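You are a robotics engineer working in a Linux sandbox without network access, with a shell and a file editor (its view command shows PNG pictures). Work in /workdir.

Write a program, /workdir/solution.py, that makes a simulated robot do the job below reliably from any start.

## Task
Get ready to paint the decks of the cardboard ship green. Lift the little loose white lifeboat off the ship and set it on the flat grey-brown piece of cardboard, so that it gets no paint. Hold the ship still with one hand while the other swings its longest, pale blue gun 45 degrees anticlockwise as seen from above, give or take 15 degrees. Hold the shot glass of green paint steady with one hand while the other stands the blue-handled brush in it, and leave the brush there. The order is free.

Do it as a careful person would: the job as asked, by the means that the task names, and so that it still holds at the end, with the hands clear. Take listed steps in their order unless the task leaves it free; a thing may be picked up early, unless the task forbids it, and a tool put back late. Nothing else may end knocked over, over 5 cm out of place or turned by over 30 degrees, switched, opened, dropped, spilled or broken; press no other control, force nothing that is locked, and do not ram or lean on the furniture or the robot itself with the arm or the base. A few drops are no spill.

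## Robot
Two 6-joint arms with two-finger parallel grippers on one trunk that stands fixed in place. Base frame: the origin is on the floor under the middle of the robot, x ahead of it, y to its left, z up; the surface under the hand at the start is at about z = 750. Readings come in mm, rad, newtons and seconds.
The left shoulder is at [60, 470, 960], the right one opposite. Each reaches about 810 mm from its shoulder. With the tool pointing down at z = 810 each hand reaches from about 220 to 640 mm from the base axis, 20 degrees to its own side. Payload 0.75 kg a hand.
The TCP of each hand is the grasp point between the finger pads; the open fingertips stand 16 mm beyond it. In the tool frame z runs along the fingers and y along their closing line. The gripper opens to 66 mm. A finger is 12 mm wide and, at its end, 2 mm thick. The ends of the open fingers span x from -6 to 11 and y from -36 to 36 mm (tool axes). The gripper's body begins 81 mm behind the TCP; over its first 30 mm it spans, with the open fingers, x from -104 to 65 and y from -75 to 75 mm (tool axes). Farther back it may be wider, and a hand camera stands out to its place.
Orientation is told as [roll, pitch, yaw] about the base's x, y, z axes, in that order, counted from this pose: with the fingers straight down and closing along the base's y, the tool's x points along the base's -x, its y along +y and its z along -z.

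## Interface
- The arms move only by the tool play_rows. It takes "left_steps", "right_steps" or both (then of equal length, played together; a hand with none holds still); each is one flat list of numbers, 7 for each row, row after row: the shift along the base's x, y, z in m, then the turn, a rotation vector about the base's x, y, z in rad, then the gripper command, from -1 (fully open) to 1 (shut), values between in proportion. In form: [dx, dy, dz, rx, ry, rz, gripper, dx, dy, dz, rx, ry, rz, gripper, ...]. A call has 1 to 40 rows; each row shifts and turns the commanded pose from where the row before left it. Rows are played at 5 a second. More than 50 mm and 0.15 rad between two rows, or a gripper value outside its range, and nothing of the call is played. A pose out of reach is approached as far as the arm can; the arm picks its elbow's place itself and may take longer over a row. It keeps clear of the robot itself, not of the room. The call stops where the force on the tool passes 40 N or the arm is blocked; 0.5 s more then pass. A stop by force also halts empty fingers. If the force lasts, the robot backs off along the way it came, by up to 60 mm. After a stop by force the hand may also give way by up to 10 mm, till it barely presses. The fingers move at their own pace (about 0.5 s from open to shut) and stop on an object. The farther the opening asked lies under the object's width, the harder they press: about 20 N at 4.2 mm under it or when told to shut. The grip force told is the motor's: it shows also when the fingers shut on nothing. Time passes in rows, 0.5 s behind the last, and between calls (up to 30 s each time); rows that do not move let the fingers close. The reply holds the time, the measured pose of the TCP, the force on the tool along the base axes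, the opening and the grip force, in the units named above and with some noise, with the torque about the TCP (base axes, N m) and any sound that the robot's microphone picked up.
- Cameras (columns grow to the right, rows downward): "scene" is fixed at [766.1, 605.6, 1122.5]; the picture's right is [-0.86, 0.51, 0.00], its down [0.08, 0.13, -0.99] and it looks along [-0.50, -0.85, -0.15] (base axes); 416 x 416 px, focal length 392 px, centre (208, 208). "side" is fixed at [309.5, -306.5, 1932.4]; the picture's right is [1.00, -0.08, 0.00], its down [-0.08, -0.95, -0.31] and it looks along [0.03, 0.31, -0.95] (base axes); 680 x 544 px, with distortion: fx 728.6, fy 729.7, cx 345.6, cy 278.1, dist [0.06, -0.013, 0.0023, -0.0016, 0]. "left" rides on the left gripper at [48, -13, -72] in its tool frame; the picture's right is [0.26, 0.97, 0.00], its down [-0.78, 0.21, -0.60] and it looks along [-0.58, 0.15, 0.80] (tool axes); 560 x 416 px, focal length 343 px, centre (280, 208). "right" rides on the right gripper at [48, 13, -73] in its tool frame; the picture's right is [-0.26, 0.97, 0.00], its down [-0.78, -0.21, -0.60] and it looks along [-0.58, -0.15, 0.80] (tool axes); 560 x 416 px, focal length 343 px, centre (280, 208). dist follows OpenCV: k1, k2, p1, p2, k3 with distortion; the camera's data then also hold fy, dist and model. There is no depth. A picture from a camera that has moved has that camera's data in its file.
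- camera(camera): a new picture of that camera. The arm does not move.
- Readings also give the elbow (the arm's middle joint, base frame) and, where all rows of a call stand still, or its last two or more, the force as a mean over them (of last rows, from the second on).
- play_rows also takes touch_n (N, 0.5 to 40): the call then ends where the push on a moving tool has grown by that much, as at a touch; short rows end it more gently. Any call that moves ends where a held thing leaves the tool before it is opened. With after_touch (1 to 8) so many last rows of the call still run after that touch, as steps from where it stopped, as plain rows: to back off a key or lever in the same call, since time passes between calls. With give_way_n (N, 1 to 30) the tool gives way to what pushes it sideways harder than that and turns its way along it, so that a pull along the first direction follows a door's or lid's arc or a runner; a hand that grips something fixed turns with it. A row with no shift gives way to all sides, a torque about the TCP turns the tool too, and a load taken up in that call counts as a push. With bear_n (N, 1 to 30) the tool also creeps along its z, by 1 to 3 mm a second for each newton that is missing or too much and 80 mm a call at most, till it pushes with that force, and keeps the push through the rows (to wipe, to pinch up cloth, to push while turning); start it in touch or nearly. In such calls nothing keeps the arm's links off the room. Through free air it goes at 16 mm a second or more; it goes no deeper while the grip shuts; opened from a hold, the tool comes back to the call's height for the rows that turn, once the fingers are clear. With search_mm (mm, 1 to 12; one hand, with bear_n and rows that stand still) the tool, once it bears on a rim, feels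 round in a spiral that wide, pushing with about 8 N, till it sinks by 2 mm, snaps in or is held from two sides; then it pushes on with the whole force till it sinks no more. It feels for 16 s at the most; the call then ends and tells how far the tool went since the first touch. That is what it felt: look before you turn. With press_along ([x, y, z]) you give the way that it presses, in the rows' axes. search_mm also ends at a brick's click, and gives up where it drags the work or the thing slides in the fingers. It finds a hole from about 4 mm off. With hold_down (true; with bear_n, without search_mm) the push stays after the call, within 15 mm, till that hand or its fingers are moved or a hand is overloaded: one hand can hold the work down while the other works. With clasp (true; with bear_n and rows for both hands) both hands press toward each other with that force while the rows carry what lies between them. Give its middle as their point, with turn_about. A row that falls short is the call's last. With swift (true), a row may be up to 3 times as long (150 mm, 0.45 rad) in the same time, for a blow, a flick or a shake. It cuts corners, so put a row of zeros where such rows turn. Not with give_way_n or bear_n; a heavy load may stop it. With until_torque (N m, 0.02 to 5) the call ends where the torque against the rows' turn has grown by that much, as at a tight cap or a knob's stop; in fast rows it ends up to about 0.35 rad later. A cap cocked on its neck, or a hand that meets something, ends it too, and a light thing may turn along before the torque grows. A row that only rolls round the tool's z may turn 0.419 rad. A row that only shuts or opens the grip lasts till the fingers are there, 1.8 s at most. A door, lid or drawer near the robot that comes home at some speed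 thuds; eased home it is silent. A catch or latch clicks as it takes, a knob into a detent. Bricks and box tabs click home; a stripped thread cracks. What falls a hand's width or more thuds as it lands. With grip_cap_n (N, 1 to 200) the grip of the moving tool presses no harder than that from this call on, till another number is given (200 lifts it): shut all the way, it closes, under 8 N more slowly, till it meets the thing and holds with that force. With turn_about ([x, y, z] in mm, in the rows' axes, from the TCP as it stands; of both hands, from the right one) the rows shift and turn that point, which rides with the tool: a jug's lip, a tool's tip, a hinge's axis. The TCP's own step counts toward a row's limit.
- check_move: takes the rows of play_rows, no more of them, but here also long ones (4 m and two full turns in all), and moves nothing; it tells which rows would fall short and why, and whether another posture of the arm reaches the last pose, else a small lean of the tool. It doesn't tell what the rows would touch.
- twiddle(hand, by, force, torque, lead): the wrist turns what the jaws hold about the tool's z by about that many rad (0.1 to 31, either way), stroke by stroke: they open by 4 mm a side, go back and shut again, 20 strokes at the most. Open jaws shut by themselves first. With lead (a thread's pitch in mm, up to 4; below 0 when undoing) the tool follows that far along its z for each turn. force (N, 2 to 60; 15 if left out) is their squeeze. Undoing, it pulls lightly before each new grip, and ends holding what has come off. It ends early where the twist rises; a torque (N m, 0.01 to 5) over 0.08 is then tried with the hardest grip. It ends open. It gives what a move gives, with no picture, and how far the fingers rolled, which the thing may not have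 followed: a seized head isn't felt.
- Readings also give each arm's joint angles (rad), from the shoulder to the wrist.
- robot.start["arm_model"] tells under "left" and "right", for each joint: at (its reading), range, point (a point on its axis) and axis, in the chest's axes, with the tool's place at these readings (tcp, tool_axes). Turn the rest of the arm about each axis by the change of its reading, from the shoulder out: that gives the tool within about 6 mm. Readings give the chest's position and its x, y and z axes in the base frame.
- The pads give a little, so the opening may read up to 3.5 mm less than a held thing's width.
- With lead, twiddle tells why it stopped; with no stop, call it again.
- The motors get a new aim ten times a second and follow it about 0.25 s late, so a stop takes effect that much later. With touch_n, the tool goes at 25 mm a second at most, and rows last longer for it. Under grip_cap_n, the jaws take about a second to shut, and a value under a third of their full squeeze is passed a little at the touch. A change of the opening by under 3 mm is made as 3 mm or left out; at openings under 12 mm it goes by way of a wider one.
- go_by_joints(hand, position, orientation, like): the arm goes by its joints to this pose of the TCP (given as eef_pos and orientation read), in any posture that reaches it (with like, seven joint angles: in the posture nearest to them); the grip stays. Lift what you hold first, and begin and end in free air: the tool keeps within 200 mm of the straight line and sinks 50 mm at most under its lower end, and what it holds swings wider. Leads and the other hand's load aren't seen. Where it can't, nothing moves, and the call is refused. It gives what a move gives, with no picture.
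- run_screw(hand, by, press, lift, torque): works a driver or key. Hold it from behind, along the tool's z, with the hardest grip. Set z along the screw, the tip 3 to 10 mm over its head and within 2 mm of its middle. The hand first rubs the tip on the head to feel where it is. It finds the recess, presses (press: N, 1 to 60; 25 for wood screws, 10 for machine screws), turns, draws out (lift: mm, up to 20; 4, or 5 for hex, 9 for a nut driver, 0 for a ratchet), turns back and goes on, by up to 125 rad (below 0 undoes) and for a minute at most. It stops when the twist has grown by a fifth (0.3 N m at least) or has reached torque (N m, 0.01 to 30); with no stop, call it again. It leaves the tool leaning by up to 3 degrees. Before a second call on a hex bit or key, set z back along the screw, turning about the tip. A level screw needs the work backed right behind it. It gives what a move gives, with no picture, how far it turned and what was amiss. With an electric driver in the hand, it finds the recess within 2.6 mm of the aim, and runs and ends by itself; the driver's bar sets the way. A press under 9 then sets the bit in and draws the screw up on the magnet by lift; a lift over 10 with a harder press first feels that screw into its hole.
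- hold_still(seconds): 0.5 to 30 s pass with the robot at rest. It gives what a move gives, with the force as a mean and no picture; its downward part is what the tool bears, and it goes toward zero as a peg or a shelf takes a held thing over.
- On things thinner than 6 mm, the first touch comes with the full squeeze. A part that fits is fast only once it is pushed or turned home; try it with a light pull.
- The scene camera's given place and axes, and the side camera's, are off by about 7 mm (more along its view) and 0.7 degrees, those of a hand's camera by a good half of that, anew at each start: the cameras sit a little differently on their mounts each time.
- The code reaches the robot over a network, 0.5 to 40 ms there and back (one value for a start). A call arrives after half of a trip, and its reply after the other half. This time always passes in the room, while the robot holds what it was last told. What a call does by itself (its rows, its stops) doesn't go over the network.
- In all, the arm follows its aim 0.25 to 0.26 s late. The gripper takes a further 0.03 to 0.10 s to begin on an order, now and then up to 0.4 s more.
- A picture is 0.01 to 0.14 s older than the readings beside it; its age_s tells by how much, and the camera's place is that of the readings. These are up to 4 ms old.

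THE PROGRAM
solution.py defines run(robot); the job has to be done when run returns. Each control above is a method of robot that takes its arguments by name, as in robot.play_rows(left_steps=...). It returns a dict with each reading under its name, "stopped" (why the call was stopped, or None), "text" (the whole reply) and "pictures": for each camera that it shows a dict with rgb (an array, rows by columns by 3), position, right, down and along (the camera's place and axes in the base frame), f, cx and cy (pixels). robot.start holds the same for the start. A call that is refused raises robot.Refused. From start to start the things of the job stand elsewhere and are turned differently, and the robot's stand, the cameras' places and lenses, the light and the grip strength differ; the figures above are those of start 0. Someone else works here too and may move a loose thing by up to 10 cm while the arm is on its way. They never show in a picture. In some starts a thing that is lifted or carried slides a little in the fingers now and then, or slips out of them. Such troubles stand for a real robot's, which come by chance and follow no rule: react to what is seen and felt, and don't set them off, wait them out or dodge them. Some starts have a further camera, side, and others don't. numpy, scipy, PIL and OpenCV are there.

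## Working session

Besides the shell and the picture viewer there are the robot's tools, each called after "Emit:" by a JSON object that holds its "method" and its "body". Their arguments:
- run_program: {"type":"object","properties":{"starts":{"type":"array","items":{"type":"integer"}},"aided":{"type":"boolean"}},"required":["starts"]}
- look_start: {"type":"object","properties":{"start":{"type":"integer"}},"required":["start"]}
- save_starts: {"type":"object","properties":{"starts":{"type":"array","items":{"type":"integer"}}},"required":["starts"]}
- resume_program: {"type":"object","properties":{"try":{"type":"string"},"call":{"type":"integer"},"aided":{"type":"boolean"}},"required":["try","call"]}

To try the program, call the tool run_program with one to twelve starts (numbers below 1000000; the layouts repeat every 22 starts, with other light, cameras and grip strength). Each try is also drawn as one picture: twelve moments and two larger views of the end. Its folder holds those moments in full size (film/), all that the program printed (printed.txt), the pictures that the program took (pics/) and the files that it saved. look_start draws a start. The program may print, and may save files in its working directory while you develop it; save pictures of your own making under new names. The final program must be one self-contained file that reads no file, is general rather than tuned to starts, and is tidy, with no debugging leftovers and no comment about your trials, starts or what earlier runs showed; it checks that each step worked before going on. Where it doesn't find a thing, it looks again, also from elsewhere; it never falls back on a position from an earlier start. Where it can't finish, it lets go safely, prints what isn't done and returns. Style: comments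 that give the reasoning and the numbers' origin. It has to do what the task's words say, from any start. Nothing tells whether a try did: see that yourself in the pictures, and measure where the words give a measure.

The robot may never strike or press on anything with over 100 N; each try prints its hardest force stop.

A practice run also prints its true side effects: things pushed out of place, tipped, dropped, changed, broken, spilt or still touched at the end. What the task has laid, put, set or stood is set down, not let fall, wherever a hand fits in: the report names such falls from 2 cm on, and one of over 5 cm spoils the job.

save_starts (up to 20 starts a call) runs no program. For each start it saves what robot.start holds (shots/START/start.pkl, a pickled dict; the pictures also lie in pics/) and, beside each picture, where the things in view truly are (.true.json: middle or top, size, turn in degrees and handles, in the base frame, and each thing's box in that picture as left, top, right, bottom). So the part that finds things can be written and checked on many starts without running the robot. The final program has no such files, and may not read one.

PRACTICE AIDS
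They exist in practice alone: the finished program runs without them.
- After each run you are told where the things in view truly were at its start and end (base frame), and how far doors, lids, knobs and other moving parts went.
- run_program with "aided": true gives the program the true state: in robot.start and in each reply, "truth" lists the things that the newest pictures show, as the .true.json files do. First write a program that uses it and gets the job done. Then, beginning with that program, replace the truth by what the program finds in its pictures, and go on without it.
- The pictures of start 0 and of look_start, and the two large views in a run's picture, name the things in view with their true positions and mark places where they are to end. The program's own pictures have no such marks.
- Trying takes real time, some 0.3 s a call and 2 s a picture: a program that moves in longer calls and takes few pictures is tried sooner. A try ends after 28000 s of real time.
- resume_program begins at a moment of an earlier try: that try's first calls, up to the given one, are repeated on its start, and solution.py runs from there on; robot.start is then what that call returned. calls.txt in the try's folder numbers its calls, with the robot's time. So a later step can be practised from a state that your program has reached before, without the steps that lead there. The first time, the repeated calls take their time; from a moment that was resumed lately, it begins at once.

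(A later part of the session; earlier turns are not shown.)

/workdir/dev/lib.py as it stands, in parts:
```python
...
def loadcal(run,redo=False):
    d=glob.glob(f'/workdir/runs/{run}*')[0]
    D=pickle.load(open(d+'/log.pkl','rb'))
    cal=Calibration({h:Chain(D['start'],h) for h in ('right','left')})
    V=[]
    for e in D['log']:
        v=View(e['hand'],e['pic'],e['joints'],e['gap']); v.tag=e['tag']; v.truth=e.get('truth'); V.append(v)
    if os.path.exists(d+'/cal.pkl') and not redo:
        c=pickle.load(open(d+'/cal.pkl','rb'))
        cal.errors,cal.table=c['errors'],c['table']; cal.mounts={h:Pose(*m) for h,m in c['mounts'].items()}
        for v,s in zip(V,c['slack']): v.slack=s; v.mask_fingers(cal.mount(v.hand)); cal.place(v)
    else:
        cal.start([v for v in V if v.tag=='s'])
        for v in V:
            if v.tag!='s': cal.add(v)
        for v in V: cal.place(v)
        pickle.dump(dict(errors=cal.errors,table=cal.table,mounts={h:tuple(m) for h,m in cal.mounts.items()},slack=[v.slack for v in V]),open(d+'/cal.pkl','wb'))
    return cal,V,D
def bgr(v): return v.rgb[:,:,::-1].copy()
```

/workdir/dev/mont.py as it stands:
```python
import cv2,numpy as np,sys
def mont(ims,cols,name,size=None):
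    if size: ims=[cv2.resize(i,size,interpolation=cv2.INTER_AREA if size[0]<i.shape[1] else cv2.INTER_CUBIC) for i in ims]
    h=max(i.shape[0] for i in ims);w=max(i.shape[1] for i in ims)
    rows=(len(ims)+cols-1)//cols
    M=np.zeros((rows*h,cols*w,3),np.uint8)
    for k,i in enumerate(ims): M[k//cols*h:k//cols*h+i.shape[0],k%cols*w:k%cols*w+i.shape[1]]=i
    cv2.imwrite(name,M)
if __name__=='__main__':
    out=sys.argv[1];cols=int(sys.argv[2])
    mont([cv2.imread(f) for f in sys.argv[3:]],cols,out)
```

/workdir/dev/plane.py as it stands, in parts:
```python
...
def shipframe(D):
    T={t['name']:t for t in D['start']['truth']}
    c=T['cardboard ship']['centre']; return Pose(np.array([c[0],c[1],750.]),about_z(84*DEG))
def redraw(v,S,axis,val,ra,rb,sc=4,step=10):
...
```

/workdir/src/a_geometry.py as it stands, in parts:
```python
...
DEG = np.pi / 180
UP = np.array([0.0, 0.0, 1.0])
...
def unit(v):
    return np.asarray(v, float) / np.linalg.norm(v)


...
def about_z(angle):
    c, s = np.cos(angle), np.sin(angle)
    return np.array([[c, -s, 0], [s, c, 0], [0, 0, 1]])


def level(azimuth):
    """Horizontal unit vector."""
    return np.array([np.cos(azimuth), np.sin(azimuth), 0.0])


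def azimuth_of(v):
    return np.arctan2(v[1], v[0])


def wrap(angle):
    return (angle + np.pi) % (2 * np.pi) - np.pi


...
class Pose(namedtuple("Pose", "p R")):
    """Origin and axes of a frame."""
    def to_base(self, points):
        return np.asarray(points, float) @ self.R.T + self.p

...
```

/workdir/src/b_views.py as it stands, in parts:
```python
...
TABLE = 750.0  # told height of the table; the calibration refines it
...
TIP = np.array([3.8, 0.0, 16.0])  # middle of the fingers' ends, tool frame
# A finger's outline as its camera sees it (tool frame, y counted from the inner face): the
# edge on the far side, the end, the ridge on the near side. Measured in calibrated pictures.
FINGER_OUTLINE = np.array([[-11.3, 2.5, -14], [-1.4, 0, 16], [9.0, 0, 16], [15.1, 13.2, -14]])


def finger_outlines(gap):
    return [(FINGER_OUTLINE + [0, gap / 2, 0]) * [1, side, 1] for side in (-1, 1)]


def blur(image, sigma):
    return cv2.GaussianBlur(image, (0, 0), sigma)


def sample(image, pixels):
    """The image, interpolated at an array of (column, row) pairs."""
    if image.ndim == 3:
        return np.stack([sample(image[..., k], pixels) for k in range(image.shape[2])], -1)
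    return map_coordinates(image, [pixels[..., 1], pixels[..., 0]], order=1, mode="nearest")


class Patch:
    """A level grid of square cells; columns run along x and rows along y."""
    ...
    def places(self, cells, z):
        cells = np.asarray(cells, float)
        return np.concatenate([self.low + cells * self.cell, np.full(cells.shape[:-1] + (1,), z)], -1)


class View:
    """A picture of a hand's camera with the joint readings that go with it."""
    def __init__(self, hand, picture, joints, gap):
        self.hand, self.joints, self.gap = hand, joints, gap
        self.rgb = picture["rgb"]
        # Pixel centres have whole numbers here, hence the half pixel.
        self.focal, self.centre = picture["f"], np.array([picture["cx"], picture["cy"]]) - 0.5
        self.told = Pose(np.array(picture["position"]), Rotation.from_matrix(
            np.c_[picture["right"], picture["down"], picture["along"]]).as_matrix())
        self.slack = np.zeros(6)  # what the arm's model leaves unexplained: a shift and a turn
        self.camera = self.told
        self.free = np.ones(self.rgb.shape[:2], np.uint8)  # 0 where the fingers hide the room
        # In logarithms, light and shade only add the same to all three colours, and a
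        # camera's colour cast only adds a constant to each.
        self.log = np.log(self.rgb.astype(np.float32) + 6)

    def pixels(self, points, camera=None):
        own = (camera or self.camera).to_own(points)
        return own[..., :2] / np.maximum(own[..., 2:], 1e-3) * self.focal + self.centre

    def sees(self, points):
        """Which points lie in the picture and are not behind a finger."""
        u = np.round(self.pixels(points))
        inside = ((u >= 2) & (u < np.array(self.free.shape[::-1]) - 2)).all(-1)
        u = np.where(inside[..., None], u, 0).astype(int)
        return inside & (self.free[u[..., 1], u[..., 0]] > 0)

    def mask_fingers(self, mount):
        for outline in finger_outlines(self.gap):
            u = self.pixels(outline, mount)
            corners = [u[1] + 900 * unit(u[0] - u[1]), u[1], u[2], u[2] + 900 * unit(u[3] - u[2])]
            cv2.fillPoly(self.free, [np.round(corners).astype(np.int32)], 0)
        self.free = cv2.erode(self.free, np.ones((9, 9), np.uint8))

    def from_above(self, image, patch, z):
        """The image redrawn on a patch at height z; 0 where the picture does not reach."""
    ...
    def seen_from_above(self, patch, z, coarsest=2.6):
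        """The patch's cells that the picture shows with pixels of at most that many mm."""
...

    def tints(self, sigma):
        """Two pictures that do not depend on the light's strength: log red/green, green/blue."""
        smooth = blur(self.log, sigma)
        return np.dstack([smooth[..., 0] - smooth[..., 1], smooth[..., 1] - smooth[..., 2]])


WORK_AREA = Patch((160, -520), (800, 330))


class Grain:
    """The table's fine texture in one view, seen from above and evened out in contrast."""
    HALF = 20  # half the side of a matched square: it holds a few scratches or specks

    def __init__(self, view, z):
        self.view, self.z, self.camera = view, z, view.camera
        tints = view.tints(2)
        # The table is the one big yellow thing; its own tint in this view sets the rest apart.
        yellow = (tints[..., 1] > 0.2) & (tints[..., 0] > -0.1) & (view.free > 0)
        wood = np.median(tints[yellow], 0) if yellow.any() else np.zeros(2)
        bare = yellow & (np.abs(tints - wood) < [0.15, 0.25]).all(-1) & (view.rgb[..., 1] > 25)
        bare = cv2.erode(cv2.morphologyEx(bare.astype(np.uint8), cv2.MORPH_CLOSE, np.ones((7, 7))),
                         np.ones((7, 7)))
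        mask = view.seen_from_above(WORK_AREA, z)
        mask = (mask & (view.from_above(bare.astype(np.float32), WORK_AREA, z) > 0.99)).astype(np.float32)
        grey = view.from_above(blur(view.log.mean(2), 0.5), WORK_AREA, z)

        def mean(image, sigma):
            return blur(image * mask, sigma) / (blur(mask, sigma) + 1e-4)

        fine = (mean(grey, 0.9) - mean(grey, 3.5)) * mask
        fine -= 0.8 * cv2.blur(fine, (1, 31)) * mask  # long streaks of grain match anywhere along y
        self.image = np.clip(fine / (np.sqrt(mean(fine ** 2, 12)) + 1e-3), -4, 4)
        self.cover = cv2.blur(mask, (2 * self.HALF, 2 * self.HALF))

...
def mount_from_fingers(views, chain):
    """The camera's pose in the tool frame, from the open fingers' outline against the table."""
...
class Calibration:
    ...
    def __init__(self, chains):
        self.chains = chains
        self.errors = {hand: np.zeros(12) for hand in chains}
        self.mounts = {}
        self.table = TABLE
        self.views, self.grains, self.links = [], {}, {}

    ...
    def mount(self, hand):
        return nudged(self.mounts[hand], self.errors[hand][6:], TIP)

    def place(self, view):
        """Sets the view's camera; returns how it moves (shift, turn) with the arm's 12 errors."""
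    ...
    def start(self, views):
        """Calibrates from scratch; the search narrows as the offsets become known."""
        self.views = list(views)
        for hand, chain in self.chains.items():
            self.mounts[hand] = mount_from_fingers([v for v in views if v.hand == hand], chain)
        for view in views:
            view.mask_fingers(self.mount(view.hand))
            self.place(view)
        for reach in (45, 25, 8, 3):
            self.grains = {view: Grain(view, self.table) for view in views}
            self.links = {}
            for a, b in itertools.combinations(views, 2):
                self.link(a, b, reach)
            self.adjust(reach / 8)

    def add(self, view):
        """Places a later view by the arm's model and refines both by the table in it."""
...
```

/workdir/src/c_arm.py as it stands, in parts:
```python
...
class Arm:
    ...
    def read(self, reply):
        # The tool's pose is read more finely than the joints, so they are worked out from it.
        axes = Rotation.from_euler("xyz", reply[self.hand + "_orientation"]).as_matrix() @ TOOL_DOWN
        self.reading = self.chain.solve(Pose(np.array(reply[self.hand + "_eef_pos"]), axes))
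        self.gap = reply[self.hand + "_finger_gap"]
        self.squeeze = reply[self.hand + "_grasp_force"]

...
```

View /workdir/view/a.png

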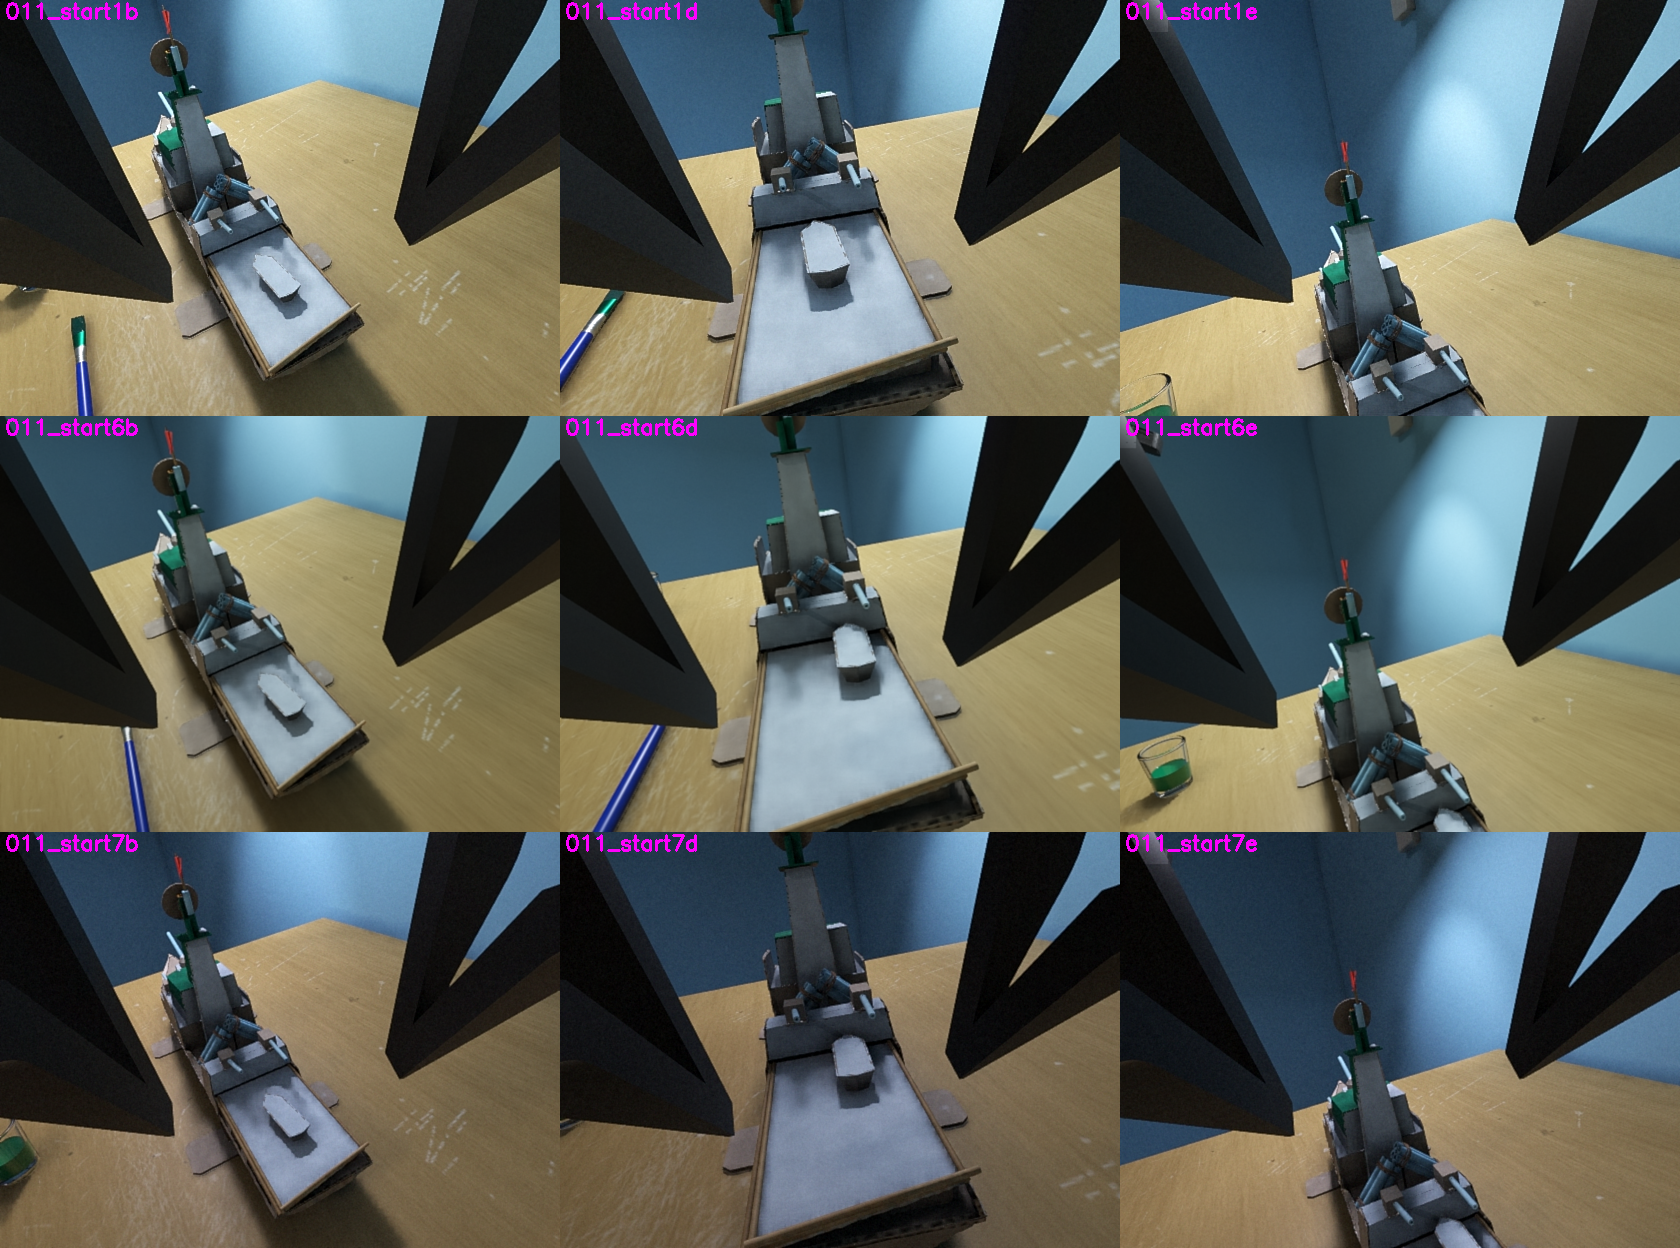

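```bash
cd /workdir && sed -i "s#d=glob.glob(f'/workdir/runs/{run}\*')\[0\]#d=f'/workdir/runs/{run}'#" dev/lib.py
for s in 0 1 2 5 6 7 8 9 10 11; do echo $s; done | xargs -P2 -I{} sh -c 'cd dev && python3 -c "from lib import *; loadcal(\"011_start{}\")"'
cat > dev/t4.py <<'EOF'
from lib import *
import warnings; warnings.simplefilter('ignore')
RUNS=['007_start3','007_start4']+[f'011_start{s}' for s in (0,1,2,5,6,7,8,9,10,11)]
def wood(v):
    t=v.tints(2); y=(t[...,1]>0.2)&(t[...,0]>-0.1)&(v.free>0)
    return np.r_[np.median(t[y],0),np.median(v.log[...,1][y])]
for run in RUNS:
  cal,V,D=loadcal(run); T={t['name']:t for t in D['start']['truth']}
  for h in ('right','left'):
    W=[v for v in V if v.hand==h]
    w=np.array([wood(v) for v in W])
    out={}
    for name,key,off in [('panel','cardboard test panel',(20,0,0)),('deck','lifeboat',(-15,-30,-5)),('paint','shot glass of paint',(0,0,-3)),('bow','cardboard ship',(13,125,-46)),('bridge','cardboard ship',(-8,20,8))]:
        p=np.array(T[key]['centre'])+off; r=[]
        for v,ww in zip(W,w):
            if v.tag=='s' and v.sees(p):
                u=v.pixels(p)[None]; r.append(np.r_[sample(v.tints(1.5),u)[0],sample(blur(v.log[...,1],1.5),u)]-ww)
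        out[name]=np.median(r,0) if r else np.nan
    print(run,h[0],'wood',np.median(w,0),'sd',w.std(0),*[f'{k}{x}' for k,x in out.items()])
EOF
python3 dev/t4.py
```

```text
007_start3 r wood [0.09 0.39 4.94] sd [0.01 0.02 0.1 ] panel[-0.07 -0.31  0.05] deck[-0.21 -0.46  0.37] paint[-1.47  0.04  0.18] bow[-0.08 -0.31  0.24] bridge[-1.38 -0.16 -0.06]
007_start3 l wood [0.12 0.42 4.97] sd [0.01 0.02 0.1 ] panel[-0.08 -0.34 -0.03] deck[-0.22 -0.49  0.22] paint[-2.89  0.03 -0.04] bow[-0.07 -0.33  0.16] bridge[-1.36 -0.15 -0.18]
007_start4 r wood [0.12 0.38 5.09] sd [0.02 0.03 0.09] panel[-0.07 -0.31  0.12] deck[-0.2  -0.44  0.29] paint[-0.85  0.   -0.08] bow[-0.09 -0.33  0.35] bridge[-0.94 -0.22  0.01]
007_start4 l wood [0.1  0.36 5.08] sd [0.02 0.04 0.12] panel[-0.07 -0.35 -0.  ] deck[-0.21 -0.46  0.18] paint[-2.52  0.02 -0.29] bow[-0.08 -0.33  0.22] bridge[-1.09 -0.22 -0.08]
011_start0 r wood [0.13 0.36 5.  ] sd [0.01 0.02 0.1 ] panel[-0.08 -0.31  0.13] deck[-0.21 -0.43  0.38] paint[-0.65 -0.09 -0.08] bow[-0.15 -0.35  0.34] bridge[-0.87 -0.22 -0.19]
011_start0 l wood [0.1  0.37 4.97] sd [0.01 0.02 0.16] panel[-0.08 -0.34  0.03] deck[-0.21 -0.45  0.28] paint[-2.65 -0.01 -0.3 ] bow[-0.06 -0.3   0.08] bridge[-0.86 -0.24 -0.16]
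011_start1 r wood [0.11 0.35 4.98] sd [0.01 0.03 0.11] panel[-0.08 -0.34  0.12] deck[-0.28 -0.49 -0.09] paint[-0.94 -0.05 -0.1 ] bow[-0.11 -0.33  0.28] bridge[-1.06 -0.19 -0.03]
011_start1 l wood [0.04 0.32 4.99] sd [0.01 0.02 0.09] panel[-0.08 -0.34 -0.12] deck[-0.23 -0.47  0.11] paint[-2.24 -0.02 -0.35] bow[-0.08 -0.33  0.22] bridge[-1.01 -0.23 -0.08]
011_start2 r wood [0.16 0.39 4.99] sd [0.02 0.03 0.09] panel[-0.07 -0.32  0.08] deck[-0.22 -0.45  0.39] paint[-1.01  0.03  0.01] bow[-0.1  -0.32  0.24] bridge[-1.39 -0.15 -0.09]
011_start2 l wood [0.08 0.37 4.88] sd [0.01 0.03 0.14] panel[-0.08 -0.34 -0.01] deck[-0.21 -0.46  0.32] paint[-2.82  0.02 -0.15] bow[-0.08 -0.34  0.24] bridge[-1.42 -0.16 -0.11]
011_start5 r wood [0.21 0.38 5.06] sd [0.01 0.02 0.07] panel[-0.07 -0.31  0.03] deck[-0.19 -0.39  0.3 ] paint[-1.07  0.03 -0.2 ] bow[-0.12 -0.3   0.32] bridge[-1.1  -0.15 -0.09]
011_start5 l wood [0.08 0.32 5.08] sd [0.01 0.03 0.08] panel[-0.08 -0.34 -0.08] deck[-0.22 -0.45  0.21] paint[-2.26  0.02 -0.36] bow[-0.07 -0.31  0.21] bridge[-1.14 -0.19 -0.13]
011_start6 r wood [0.1  0.38 4.98] sd [0.03 0.04 0.08] panel[-0.08 -0.33  0.14] deck[-0.21 -0.44  0.34] paint[-1.61  0.   -0.03] bow[-0.09 -0.33  0.36] bridge[-1.4  -0.18  0.09]
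011_start6 l wood [0.13 0.39 4.96] sd [0.02 0.03 0.1 ] panel[-0.08 -0.35 -0.02] deck[-0.23 -0.5   0.2 ] paint[-2.38  0.03 -0.2 ] bow[-0.08 -0.34  0.25] bridge[-1.38 -0.18 -0.12]
011_start7 r wood [0.16 0.3  4.68] sd [0.03 0.03 0.11] panel[-0.09 -0.32 -0.06] deck[-0.25 -0.46  0.33] paint[-1.06 -0.01 -0.36] bow[-0.08 -0.32  0.38] bridge[-1.39 -0.17  0.04]
011_start7 l wood [0.08 0.31 4.99] sd [0.01 0.01 0.12] panel[-0.1  -0.34 -0.16] deck[-0.26 -0.49  0.16] paint[-0.9  -0.03 -0.51] bow[-0.09 -0.32  0.32] bridge[-1.43 -0.18 -0.11]
011_start8 r wood [0.08 0.34 4.99] sd [0.02 0.03 0.1 ] panel[-0.08 -0.32  0.14] deck[-0.22 -0.44  0.36] paint[-1.23  0.01  0.1 ] bow[-0.07 -0.31  0.33] bridge[-1.39 -0.18  0.12]
011_start8 l wood [0.1  0.35 5.01] sd [0.01 0.03 0.11] panel[-0.08 -0.33  0.02] deck[-0.21 -0.45  0.25] paint[-1.32  0.03 -0.27] bow[-0.08 -0.33  0.24] bridge[-1.36 -0.17 -0.05]
011_start9 r wood [0.08 0.36 5.12] sd [0.03 0.04 0.09] panel[-0.08 -0.33  0.09] deck[-0.22 -0.46  0.38] paint[-1.37 -0.   -0.07] bow[-0.09 -0.34  0.36] bridge[-1.43 -0.2   0.05]
011_start9 l wood [0.08 0.36 4.92] sd [0.02 0.04 0.11] panel[-0.09 -0.35  0.09] deck[-0.22 -0.48  0.28] paint[-1.47  0.   -0.18] bow[-0.09 -0.34  0.31] bridge[-1.44 -0.2   0.03]
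011_start10 r wood [0.1  0.34 4.99] sd [0.01 0.02 0.06] panel[-0.09 -0.33  0.05] deck[-0.2  -0.42  0.36] paint[-1.13  0.03  0.09] bow[-0.1  -0.31  0.15] bridge[-1.33 -0.15 -0.1 ]
011_start10 l wood [0.06 0.34 5.1 ] sd [0.01 0.02 0.08] panel[-0.09 -0.35 -0.02] deck[-0.2  -0.43  0.19] paint[-2.71  0.01  0.01] bow[-0.06 -0.3   0.2 ] bridge[-1.38 -0.15 -0.22]
011_start11 r wood [0.11 0.33 4.66] sd [0.02 0.03 0.12] panel[-0.07 -0.32  0.03] deck[-0.25 -0.46  0.33] paint[-0.78 -0.02 -0.15] bow[-0.11 -0.33  0.4 ] bridge[-1.16 -0.19 -0.28]
011_start11 l wood [0.15 0.37 4.67] sd [0.01 0.02 0.13] panel[-0.09 -0.34 -0.11] deck[-0.27 -0.52  0.02] paint[-2.31  0.03 -0.39] bow[-0.09 -0.33  0.27] bridge[-1.22 -0.21 -0.16]
```

```bash
cd /workdir && python3 - <<'EOF'
s=open('src/b_views.py').read()
s=s.replace('''        self.log = np.log(self.rgb.astype(np.float32) + 6)
''','''        self.log = np.log(self.rgb.astype(np.float32) + 6)
        self.wood = np.zeros(3, np.float32)  # the table's colour in this camera
''')
i=s.index('    def tints(self, sigma):');j=s.index('WORK_AREA =')
s=s[:i]+'''    def tints(self, sigma):
        """Log red/green, green/blue and brightness, each counted from the table's. The first
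        two depend neither on the light's strength nor on the camera's colour cast."""
        red, green, blue = cv2.split(blur(self.log, sigma) - self.wood)
        return red - green, green - blue, green

    def shade(self, name):
        """From 0 to 1, how well each pixel fits one of the SHADES."""
        fit = 1.0
        for tint, (low, high) in zip(self.tints(0.8), SHADES[name]):
            fit = np.minimum(fit, np.minimum(tint - low, high - tint) / 0.08 + 0.5)
        return np.maximum(fit, 0)

    def edge_field(self, sigma):
        """The direction of the edges as cosine and sine of twice their angle, at full length
        for any edge well over the grain (0.02 a pixel), smoothed over sigma pixels."""
        smooth = blur(self.log, 0.8)
        dx, dy = (cv2.Sobel(smooth, -1, k, 1 - k, scale=1 / 8) for k in (1, 0))
        xx, yy, xy = (dx * dx).mean(2), (dy * dy).mean(2), (dx * dy).mean(2)
        field = np.dstack([yy - xx, -2 * xy]) * (self.free / (xx + yy + 0.02 ** 2))[..., None]
        return blur(field.astype(np.float32), sigma)


'''+s[j:]
s=s.replace('''def finger_outlines(gap):''','''# Ranges of View.tints. Over twelve lightings and 24 cameras, bare cardboard lay at
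# (-0.08, -0.33), white cardboard at (-0.22, -0.46), both within 0.06, green paint at
# (under -0.65, -0.2 to 0), and the brush's handle under -1 in green/blue.
SHADES = {
    "wood": [(-0.16, 0.2), (-0.17, 0.3), (-1.7, 9)],
    "pale": [(-0.42, 0.08), (-0.68, -0.2), (-1.0, 9)],
    "white": [(-0.42, -0.14), (-0.68, -0.37), (-0.7, 9)],
    "green": [(-9, -0.45), (-0.4, 0.5), (-9, 9)],
    "blue": [(-9, 9), (-9, -0.9), (-9, 9)],
}


def finger_outlines(gap):''',1)
s=s.replace('''(tool frame, y counted from the inner face): the
# edge on the far side, the end, the ridge on the near side. Measured in calibrated pictures.
FINGER_OUTLINE = np.array([[-11.3, 2.5, -14], [-1.4, 0, 16], [9.0, 0, 16], [15.1, 13.2, -14]])


# Ranges''','''(tool frame, y counted from the inner face): the
# edge on the far side, the end, the ridge on the near side. Measured in calibrated pictures.
FINGER_OUTLINE = np.array([[-11.3, 2.5, -14], [-1.4, 0, 16], [9.0, 0, 16], [15.1, 13.2, -14]])
# Ranges''')
i=s.index("        tints = view.tints(2)\n");j=s.index("        mask = view.seen_from_above(WORK_AREA, z)")
s=s[:i]+'''        bare = cv2.morphologyEx((view.shade("wood") > 0.5).astype(np.uint8), cv2.MORPH_CLOSE, np.ones((7, 7)))
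        bare = cv2.erode(bare, np.ones((9, 9)))
'''+s[j:]
s=s.replace('''        self.mounts = {}
''','''        self.mounts, self.wood = {}, {}
''')
s=s.replace('''        for hand, chain in self.chains.items():
            self.mounts[hand] = mount_from_fingers([v for v in views if v.hand == hand], chain)
        for view in views:
            view.mask_fingers(self.mount(view.hand))
            self.place(view)
''','''        for hand, chain in self.chains.items():
            own = [view for view in views if view.hand == hand]
            self.mounts[hand] = mount_from_fingers(own, chain)
            for view in own:
                view.mask_fingers(self.mount(hand))
                self.place(view)
            # The things cover little of the work area, so its median colour is the table's.
            self.wood[hand] = np.median(np.concatenate(
                [view.from_above(view.log, WORK_AREA, TABLE)[view.seen_from_above(WORK_AREA, TABLE, 1.5)]
                 for view in own]), 0)
            for view in own:
                view.wood = self.wood[hand]
''')
s=s.replace('''        view.mask_fingers(self.mount(view.hand))
        self.place(view)
        grain =''','''        view.wood = self.wood[view.hand]
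        view.mask_fingers(self.mount(view.hand))
        self.place(view)
        grain =''')
open('src/b_views.py','w').write(s)
s=open('dev/lib.py').read()
s=s.replace("cal.errors,cal.table=c['errors'],c['table'];","cal.errors,cal.table,cal.wood=c['errors'],c['table'],c['wood'];").replace("v.slack=s;","v.slack=s; v.wood=cal.wood[v.hand];").replace("dict(errors=cal.errors,","dict(wood=cal.wood,errors=cal.errors,")
s+='''RUNS=['007_start3','007_start4']+[f'011_start{s}' for s in (0,1,2,5,6,7,8,9,10,11)]
'''
open('dev/lib.py','w').write(s)
EOF
cat > dev/recal.py <<'EOF'
from lib import *
for r in RUNS[int(sys.argv[1])::2]:
    cal,V,D=loadcal(r,True); w=cal.wood['right']; print(r,round(cal.table,1),len(cal.links),len(cal.views),len(V),w[0]-w[1],w[1]-w[2],cal.errors['right'][:6]/DEG)
EOF
cd dev; python3 recal.py 0 & python3 recal.py 1; wait
```

```text
007_start3 748.8 107 22 22 0.10715675 0.36724567 [ 1.4   0.42 -0.24 -1.09 -2.75 -0.53]
011_start0 751.4 69 16 16 0.14134455 0.36055613 [ 1.05  0.14 -0.18  0.05 -0.38  2.69]
011_start2 750.9 70 15 16 0.17280579 0.40620852 [-0.   -0.2   0.04  1.59 -0.82 -1.25]
011_start6 749.6 69 16 16 0.121138096 0.39044762 [ 0.78  0.1  -0.05 -3.32  0.44  0.64]
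011_start8 749.5 66 16 16 0.08072758 0.3272562 [ 0.55  0.39 -0.35 -2.66  0.78 -1.9 ]
011_start10 751.1 69 15 16 0.105033875 0.34381247 [-0.15 -0.15 -0.12  1.81  0.26 -2.36]
007_start4 750.4 111 23 23 0.13979149 0.37878323 [ 0.4  -0.3   0.41 -0.15  0.31  1.03]
011_start1 749.9 65 16 16 0.10610056 0.3333497 [-1.02  0.01  0.06  2.03  2.55  1.35]
011_start5 749.7 72 16 16 0.20933151 0.37095976 [ 0.77  0.24 -0.24 -0.9   0.62  0.6 ]
011_start7 751.7 77 16 16 0.15858936 0.26759624 [-1.55 -0.43  0.26  1.68  1.67 -0.25]
011_start9 749.3 73 16 16 0.087444305 0.36180162 [-0.04  0.21  0.14 -2.14  0.58  0.47]
011_start11 751.4 67 16 16 0.103260994 0.29250383 [-1.49 -0.28  0.17  5.24  1.54 -0.15]
```

```bash
cd /workdir && cat > dev/t2.py <<'EOF'
from plane import *
cal,V,D=loadcal('007_start4'); S=shipframe(D); S=Pose(S.to_base([2.7,5,0]),S.R); W={v.tag:v for v in V}
B=Pose(S.to_base([-152.7,-1,0]),about_z(90*DEG))
ims=[redraw(W[t],B,2,60,(-40,35),(-20,20),sc=7,step=5) for t in 'dfa']
ims+=[redraw(W['d'],B,0,-20,(-38,37),(35,75),sc=7,step=5),redraw(W['f'],B,1,7,(-40,35),(35,75),sc=7,step=5)]
T={t['name']:t for t in D['start']['truth']}
G=Pose(np.r_[T['shot glass of paint']['centre'][:2],750]+[-4.5,3.2,0],about_z(0))
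ims+=[redraw(V[3],G,2,50,(-37,38),(-20,20),sc=7,step=5)]
mont(ims,3,'view/b.png')
cal,V,D=loadcal('011_start1');T={t['name']:t for t in D['start']['truth']};b=T['flat paint brush']
B=Pose(np.r_[b['centre'][:2],750.],about_z(b['yaw']*DEG))
ims=[redraw(V[i],B,2,4,(-135,135),(-12,12),sc=5.8,step=10) for i in (0,1,2,5,12)]
mont(ims,1,'view/c.png')
a=cv2.imread('view/b.png');c=cv2.imread('view/c.png');cv2.imwrite('view/a.png',np.vstack([a[:,:1560],c[:,:1560]]))
EOF
python3 dev/t2.py
```

```text
(no output)
```

View /workdir/view/a.png

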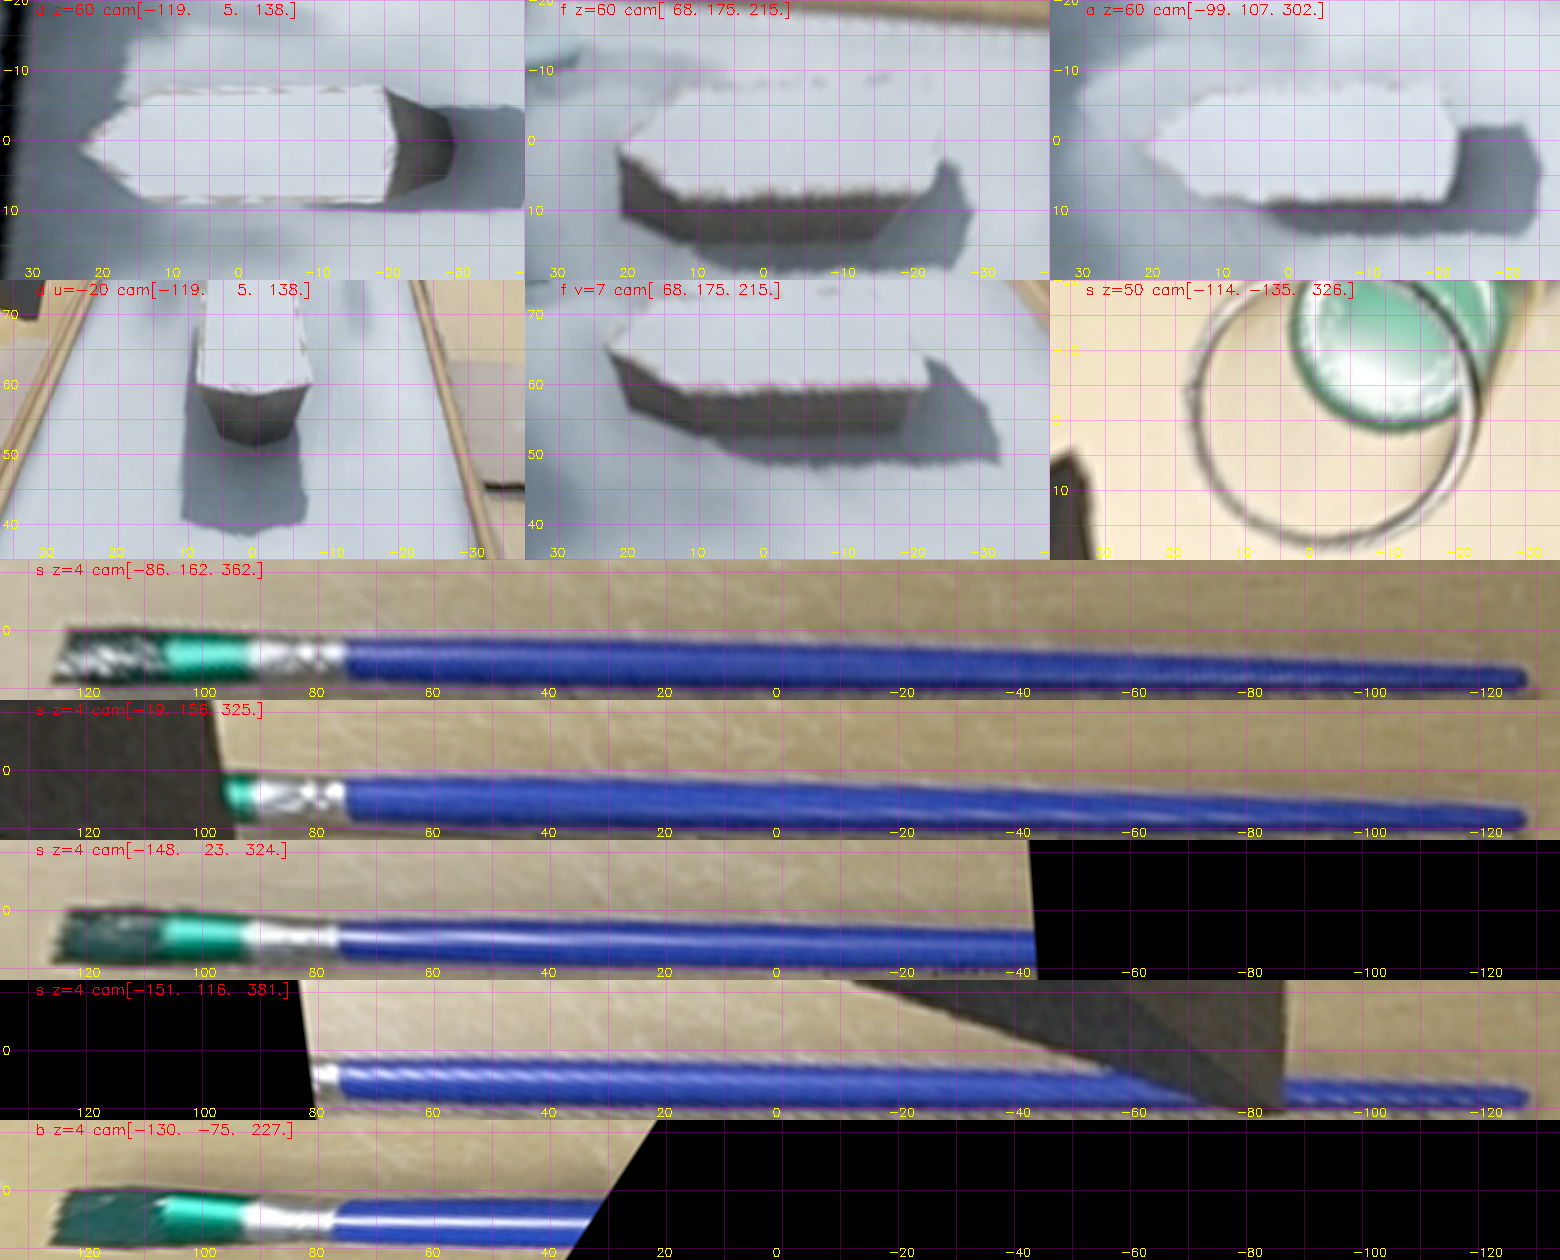

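```bash
cd /workdir
cat > src/d_things.py <<'EOF'


# --------------------------------------------------------------------------------------
# Finding things: roughly by their colours, then finely by their edges.
#
# A thing's own frame stands on what the thing stands on, with x toward its bow or bristles
# and z up. All sizes were measured in calibrated close-ups.
# --------------------------------------------------------------------------------------

def rectangle(x0, x1, y0, y1):
    return np.mgrid[x0:x1:0.5, y0:y1:0.5].reshape(2, -1).T + 0.25


def ring(inner, outer):
    points = rectangle(-outer, outer, -outer, outer)
    radius = np.linalg.norm(points, axis=1)
    return points[(inner <= radius) & (radius <= outer)]


def border(half_x, half_y, width):
    points = rectangle(-half_x - width, half_x + width, -half_y - width, half_y + width)
    return points[(np.abs(points) > [half_x, half_y]).any(1)]


def mirrored(line):
    return [line, np.array(line) * [1, -1, 1]]


def standing(x, y, z, yaw):
    return Pose(np.array([x, y, z], float), about_z(yaw))


def heading(pose):
    return azimuth_of(pose.R[:, 0])


class Colours:
    """Level areas of a thing: (shade, height, points, weight). A negative weight marks where
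    the shade must not be. Seen from above at the right height, all views agree on them."""

    def __init__(self, *areas):
        self.areas = areas
        self.radius = max(np.linalg.norm(points, axis=1).max() for _, _, points, _ in areas)

    def spot(self, views, centre, reach, yaws, cell):
        """The best pose within reach (x, y) of the centre, and its fit, which is 1 at best."""
        half = int(self.radius / cell) + 1
        extent = np.array(reach) + half * cell
        patch = Patch(centre[:2] - extent, centre[:2] + extent + cell, cell)
        maps = {}
        for shade, z in {area[:2] for area in self.areas}:
            total = count = 0
            for view in views:
                seen = view.seen_from_above(patch, centre[2] + z, 3.5)
                if seen.any():
                    image = blur(view.shade(shade), cell / 2)
                    total, count = total + seen * view.from_above(image, patch, centre[2] + z), count + seen
            maps[shade, z] = (np.zeros(patch.size[::-1]) + total / np.maximum(count, 1)).astype(np.float32)
        bins = (np.arange(-half, half + 2) - 0.5) * cell
        best = None, -np.inf
        for yaw in yaws:
            kernels = dict.fromkeys(maps, 0)
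            for shade, z, points, weight in self.areas:
                x, y = about_z(yaw)[:2, :2] @ points[::1 + int(cell ** 2)].T
                kernels[shade, z] += weight / len(x) * np.histogram2d(y, x, (bins, bins))[0]
            fits = sum(cv2.matchTemplate(maps[key], kernels[key].astype(np.float32), cv2.TM_CCORR)
                       for key in maps)
            _, fit, _, place = cv2.minMaxLoc(fits)
            if fit > best[1]:
                best = standing(*patch.places(np.add(place, half), centre[2]), yaw), fit
        return best


class Edges:
    """Polylines along a thing's edges."""

    def __init__(self, lines, spacing):
        points, ways = [], []
        for line in lines:
            for a, b in zip(np.array(line[:-1], float), line[1:]):
                count = max(1, round(np.linalg.norm(b - a) / spacing))
                points += [a + (b - a) * (k + 0.5) / count for k in range(count)]
                ways += [unit(b - a)] * count
        self.points, self.ways = np.array(points), np.array(ways)
        self.radius = np.sqrt((self.points[:, :2] ** 2).sum(1).mean())

    def fits(self, views, pose, shifts, turns, step):
        """For each turn and shift from the pose, how much of the edges the views show (0 to 1)."""
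        total, count = np.zeros((len(turns), len(shifts))), 0
        for view in views:
            seen = np.count_nonzero(view.sees(pose.to_base(self.points)))
            if seen < 0.15 * len(self.points):
                continue
            count += max(seen, 0.5 * len(self.points))
            distance = np.linalg.norm(pose.to_base(self.points.mean(0)) - view.camera.p)
            field = view.edge_field(max(0.5, 0.5 * step * view.focal / distance))
            for k, angle in enumerate(turns):
                axes = about_z(angle) @ pose.R
                points = pose.p + shifts[:, None] + self.points @ axes.T
                u = view.pixels(points)
                way = view.pixels(points + self.ways @ axes.T) - u
                twice = 2 * np.arctan2(way[..., 1], way[..., 0])
                found = cv2.remap(field, u.astype(np.float32), None, cv2.INTER_LINEAR)
                total[k] += (found[..., 0] * np.cos(twice) + found[..., 1] * np.sin(twice)).sum(1)
        return total / max(count, 1)

    def fit(self, views, pose, reach, swing, step):
        """The best pose within reach (along its own x and y) and swing of the given one, on
        ever finer grids; and its fit."""
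        reach, free = np.array(reach, float), np.array([*reach, swing]) > 0
        while True:
            x, y, turns = (size * np.arange(-np.ceil(limit / size), np.ceil(limit / size) + 1) for
                           limit, size in zip([*reach, swing], [step, step, step / self.radius]))
            shifts = np.array(list(itertools.product(x, y, [0]))) @ pose.R.T
            fits = self.fits(views, pose, shifts, turns, step)
            k, j = np.unravel_index(fits.argmax(), fits.shape)
            pose = Pose(pose.p + shifts[j], about_z(turns[k]) @ pose.R)
            if step < 0.4:
                return pose, fits.max()
            reach, swing, step = step * free[:2], step / self.radius * free[2], step / 2


DECK = 50.0  # height of the aft deck, where the lifeboat lies
SHIP_COLOURS = Colours(("pale", DECK, rectangle(-200, -110, -26, 26), 0.35),
                       ("pale", DECK, rectangle(105, 160, -15, 15), 0.25),
                       ("green", 100, rectangle(-15, 42, 0, 24), 0.4),
                       ("pale", DECK, rectangle(-240, -215, -30, 30), -0.15),
                       ("pale", DECK, rectangle(-200, -130, 42, 60), -0.15),
                       ("pale", DECK, rectangle(-200, -130, -60, -42), -0.15))
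SHIP_EDGES = Edges([
    *mirrored([(-104, 29.5, 51), (-203, 29.5, 51)]),  # the aft deck's rails
    [(-199, -30, 53), (-205, 30, 53)],
    [(-103, -29, 51), (-103, 29, 51)],  # the foot of the deckhouse
    *mirrored([(-23, 13, 75), (-19, 9.3, 145)]),  # the tower's corners
    *mirrored([(3, 11, 103), (0, 9.3, 145)]),
    [(-17, 24, 104), (30, 27, 100), (41, 15, 100), (41, -20, 100), (33, -29, 100), (5, -27, 102)],  # the bridge
    [(90, -31, 42), (132, -31, 42), (200, -3, 50)],  # the foredeck
    [(90, 31, 42), (132, 31, 42), (200, 3, 50)],
    [(58, 15, 90), (80, 15, 90)],  # the gun's pedestal
], 5)

# The gun's frame stands under its pivot. The barrel is 4.3 mm thick and rises by 11 degrees.
GUN_PIVOT = np.array([70.5, 2.0, 0.0])


def barrel(radius, side=0.0):
    return np.array([radius, side, 92.5 + 0.2 * radius])


BOAT_EDGES = Edges([*mirrored([(23.5, 0, 10), (13, 8, 10), (-20.5, 8, 10), (-22, 0, 10)])], 2)
BOAT_COLOURS = Colours(("white", 8, rectangle(-20, 18, -6, 6), 1), ("white", 8, border(28, 14, 8), -1))
PANEL_COLOURS = Colours(("pale", 2, rectangle(-75, 75, -45, 45), 1), ("pale", 2, border(77, 47, 15), -0.7))
BRUSH_COLOURS = Colours(("blue", 4, rectangle(-125, 76, -2.5, 2.5), 0.7),
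                        ("green", 4, rectangle(92, 126, -4, 4), 0.3),
                        ("blue", 4, rectangle(78, 100, -4, 4), -0.2),
                        ("green", 4, rectangle(128, 140, -4, 4), -0.1),
                        ("blue", 4, rectangle(-125, 76, 7, 12), -0.4),
                        ("blue", 4, rectangle(-125, 76, -12, -7), -0.4))
BRUSH_EDGES = Edges(mirrored([(90, 3.3, 4), (70, 3.8, 4), (0, 3.5, 3.5), (-70, 2.5, 3)]), 4)
GLASS_COLOURS = Colours(("green", 20, ring(0, 16), 1), ("green", 20, ring(25, 36), -1.3))
GLASS_EDGES = Edges([[20.3 * level(angle) + 50 * UP for angle in np.linspace(0, 2 * np.pi, 37)]], 4)
EOF
cat > dev/t5.py <<'EOF'
from lib import *
import time
def draw(v,items):
    im=bgr(v)
    for E,P in items:
        for u in v.pixels(P.to_base(E.points)):
            if abs(u).max()<2000: cv2.circle(im,(int(u[0]*16),int(u[1]*16)),12,(255,0,255),-1,cv2.LINE_AA,4)
    return im[::-1,::-1].copy()
if __name__=='__main__':
 out={}
 for r in RUNS[int(sys.argv[1])::2]:
    cal,V,D=loadcal(r); T={t['name']:t for t in D['start']['truth']}; S=[v for v in V if v.tag=='s']
    c=np.array([430,-60,cal.table]); reach=(290,340); t=time.time()
    ship,f0=SHIP_COLOURS.spot(S,c,reach,np.arange(0,360,4)*DEG,4); t1=time.time()
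    ship2,f1=SHIP_EDGES.fit(S,ship,(9,9),4*DEG,3); t2=time.time()
    panel,f2=PANEL_COLOURS.spot(S,c,reach,np.arange(0,180,5)*DEG,3)
    brush,f3=BRUSH_COLOURS.spot(S,c,reach,np.arange(0,360,2)*DEG,2); t3=time.time()
    brush2,f4=BRUSH_EDGES.fit(S,brush,(0,4),2*DEG,1)
    glass,f5=GLASS_COLOURS.spot(S,c,reach,[0],2)
    glass2,f6=GLASS_EDGES.fit(S,glass,(8,8),0,1)
    print(r,'fits',np.array([f0,f1,f2,f3,f4,f5,f6]),'t',np.diff([t,t1,t2,t3,time.time()]))
    print('    ',*[f"{n[-5:]} {P.p[:2]-T[n]['centre'][:2]} {wrap(heading(P)-T[n]['yaw']*DEG)/DEG:.1f}" for n,P in [('cardboard ship',ship),('cardboard ship',ship2),('cardboard test panel',panel),('flat paint brush',brush),('flat paint brush',brush2),('shot glass of paint',glass),('shot glass of paint',glass2)]])
    pickle.dump(tuple(ship2),open(f'/workdir/runs/{r}/ship.pkl','wb'))
EOF
cd dev; python3 t5.py 0 > /tmp/o0 & python3 t5.py 1 > /tmp/o1; wait; cat /tmp/o0 /tmp/o1
```

```text
007_start3 fits [0.93 0.47 0.92 0.82 0.92 0.83 0.68] t [0.5  0.76 1.01 1.17]
      ship [ 3. 10.] -180.0  ship [ 4.72 12.08] -179.3 panel [0. 6.] 179.0 brush [4. 5.] 1.0 brush [5.68 4.52] 1.0 paint [-1.  5.] -3.0 paint [2.  7.5] -3.0
011_start0 fits [0.93 0.56 0.93 0.71 0.95 0.73 0.68] t [0.44 0.51 0.89 1.  ]
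      ship [-17.  10.] -176.0  ship [-6.92  9.22] -179.2 panel [-8.  1.] 178.0 brush [-5.  5.] 1.0 brush [-4.5   4.95] 1.0 paint [-8.  3.] 105.0 paint [-6.5   4.75] 105.0
011_start2 fits [0.94 0.45 0.95 0.77 0.9  0.72 0.72] t [0.37 0.68 0.89 0.95]
      ship [-1.  6.] -180.0  ship [0.08 5.51] -179.8 panel [-2.  2.] -1.0 brush [-1.  4.] 1.0 brush [-0.98  3.75] 1.0 paint [-1.  1.] -154.0 paint [-0.5   2.75] -154.0
011_start6 fits [0.95 0.52 0.91 0.76 0.94 0.83 0.69] t [0.43 0.63 0.88 1.05]
      ship [ 1. -4.] -180.0  ship [ 1.45 -3.29] 179.8 panel [3. 0.] 178.0 brush [-1. -7.] -1.0 brush [ 0.98 -7.28] -0.4 paint [ 1. -6.] 162.0 paint [ 3.   -4.25] 162.0
011_start8 fits [0.94 0.51 0.95 0.76 0.96 0.76 0.7 ] t [0.34 0.53 0.91 1.03]
      ship [-1. -4.] -180.0  ship [ 2.06 -3.57] 179.6 panel [-2. -3.] 178.0 brush [ 1. -1.] -1.0 brush [ 0.25 -0.91] -0.1 paint [ 2. -4.] -14.0 paint [ 2.75 -3.75] -14.0
011_start10 fits [0.93 0.54 0.96 0.75 0.89 0.73 0.64] t [0.38 0.51 0.85 0.87]
      ship [-5.  4.] -180.0  ship [-2.15  5.97] -179.8 panel [-3.  0.] -179.0 brush [-3.  3.] 1.0 brush [-2.01  2.9 ] -0.2 paint [-4.  2.] 173.0 paint [-7.25  4.5 ] 173.0
007_start4 fits [0.94 0.53 0.88 0.77 0.93 0.78 0.7 ] t [0.52 0.77 1.02 1.25]
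      ship [-7.  2.] -180.0  ship [-6.2   2.68] -179.5 panel [-7.  3.] 178.0 brush [-5.  3.] 1.0 brush [-4.51  3.09] 0.4 paint [-7.  0.] 61.0 paint [-5.5  -0.25] 61.0
011_start1 fits [0.94 0.49 0.96 0.83 0.89 0.77 0.7 ] t [0.43 0.51 0.9  1.04]
      ship [-5.  0.] -180.0  ship [-4.25 -0.08] 179.6 panel [-8.  0.] -179.0 brush [-7. -1.] -1.0 brush [-6.   -1.07] -1.0 paint [-5. -2.] 75.0 paint [-3.5  -1.25] 75.0
011_start5 fits [0.93 0.49 0.95 0.76 0.94 0.84 0.69] t [0.41 0.65 0.87 0.98]
      ship [-11.   6.] -176.0  ship [-3.59  4.54] 180.0 panel [-4.  5.] 179.0 brush [-5.  1.] 1.0 brush [-3.51  0.83] 0.1 paint [-6.  1.] 11.0 paint [-4.5   1.25] 11.0
011_start7 fits [0.95 0.49 0.87 0.79 0.92 0.83 0.69] t [0.39 0.64 0.88 0.84]
      ship [ 1. -8.] -180.0  ship [ 2.22 -7.33] 178.9 panel [4. 1.] 0.0 brush [-4. -4.] -1.0 brush [-4.05 -4.75] -0.7 paint [ 2. -3.] -86.0 paint [ 2.75 -3.  ] -86.0
011_start9 fits [0.94 0.52 0.91 0.73 0.95 0.79 0.68] t [0.34 0.61 0.9  1.04]
      ship [ 3. -6.] -180.0  ship [ 3.26 -7.16] 179.3 panel [ 2. -2.] 2.0 brush [ 0. -8.] 0.0 brush [ 2.21 -8.4 ] -0.6 paint [ 3. -7.] -179.0 paint [ 5.5  -6.25] -179.0
011_start11 fits [0.95 0.43 0.95 0.79 0.94 0.8  0.71] t [0.39 0.69 0.84 1.04]
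      ship [-7.  4.] -180.0  ship [-6.84  5.49] -179.8 panel [-7.  7.] -2.0 brush [-8.  3.] -1.0 brush [-7.26  2.89] -0.1 paint [-6.  2.] 143.0 paint [-6.  4.] 143.0
```

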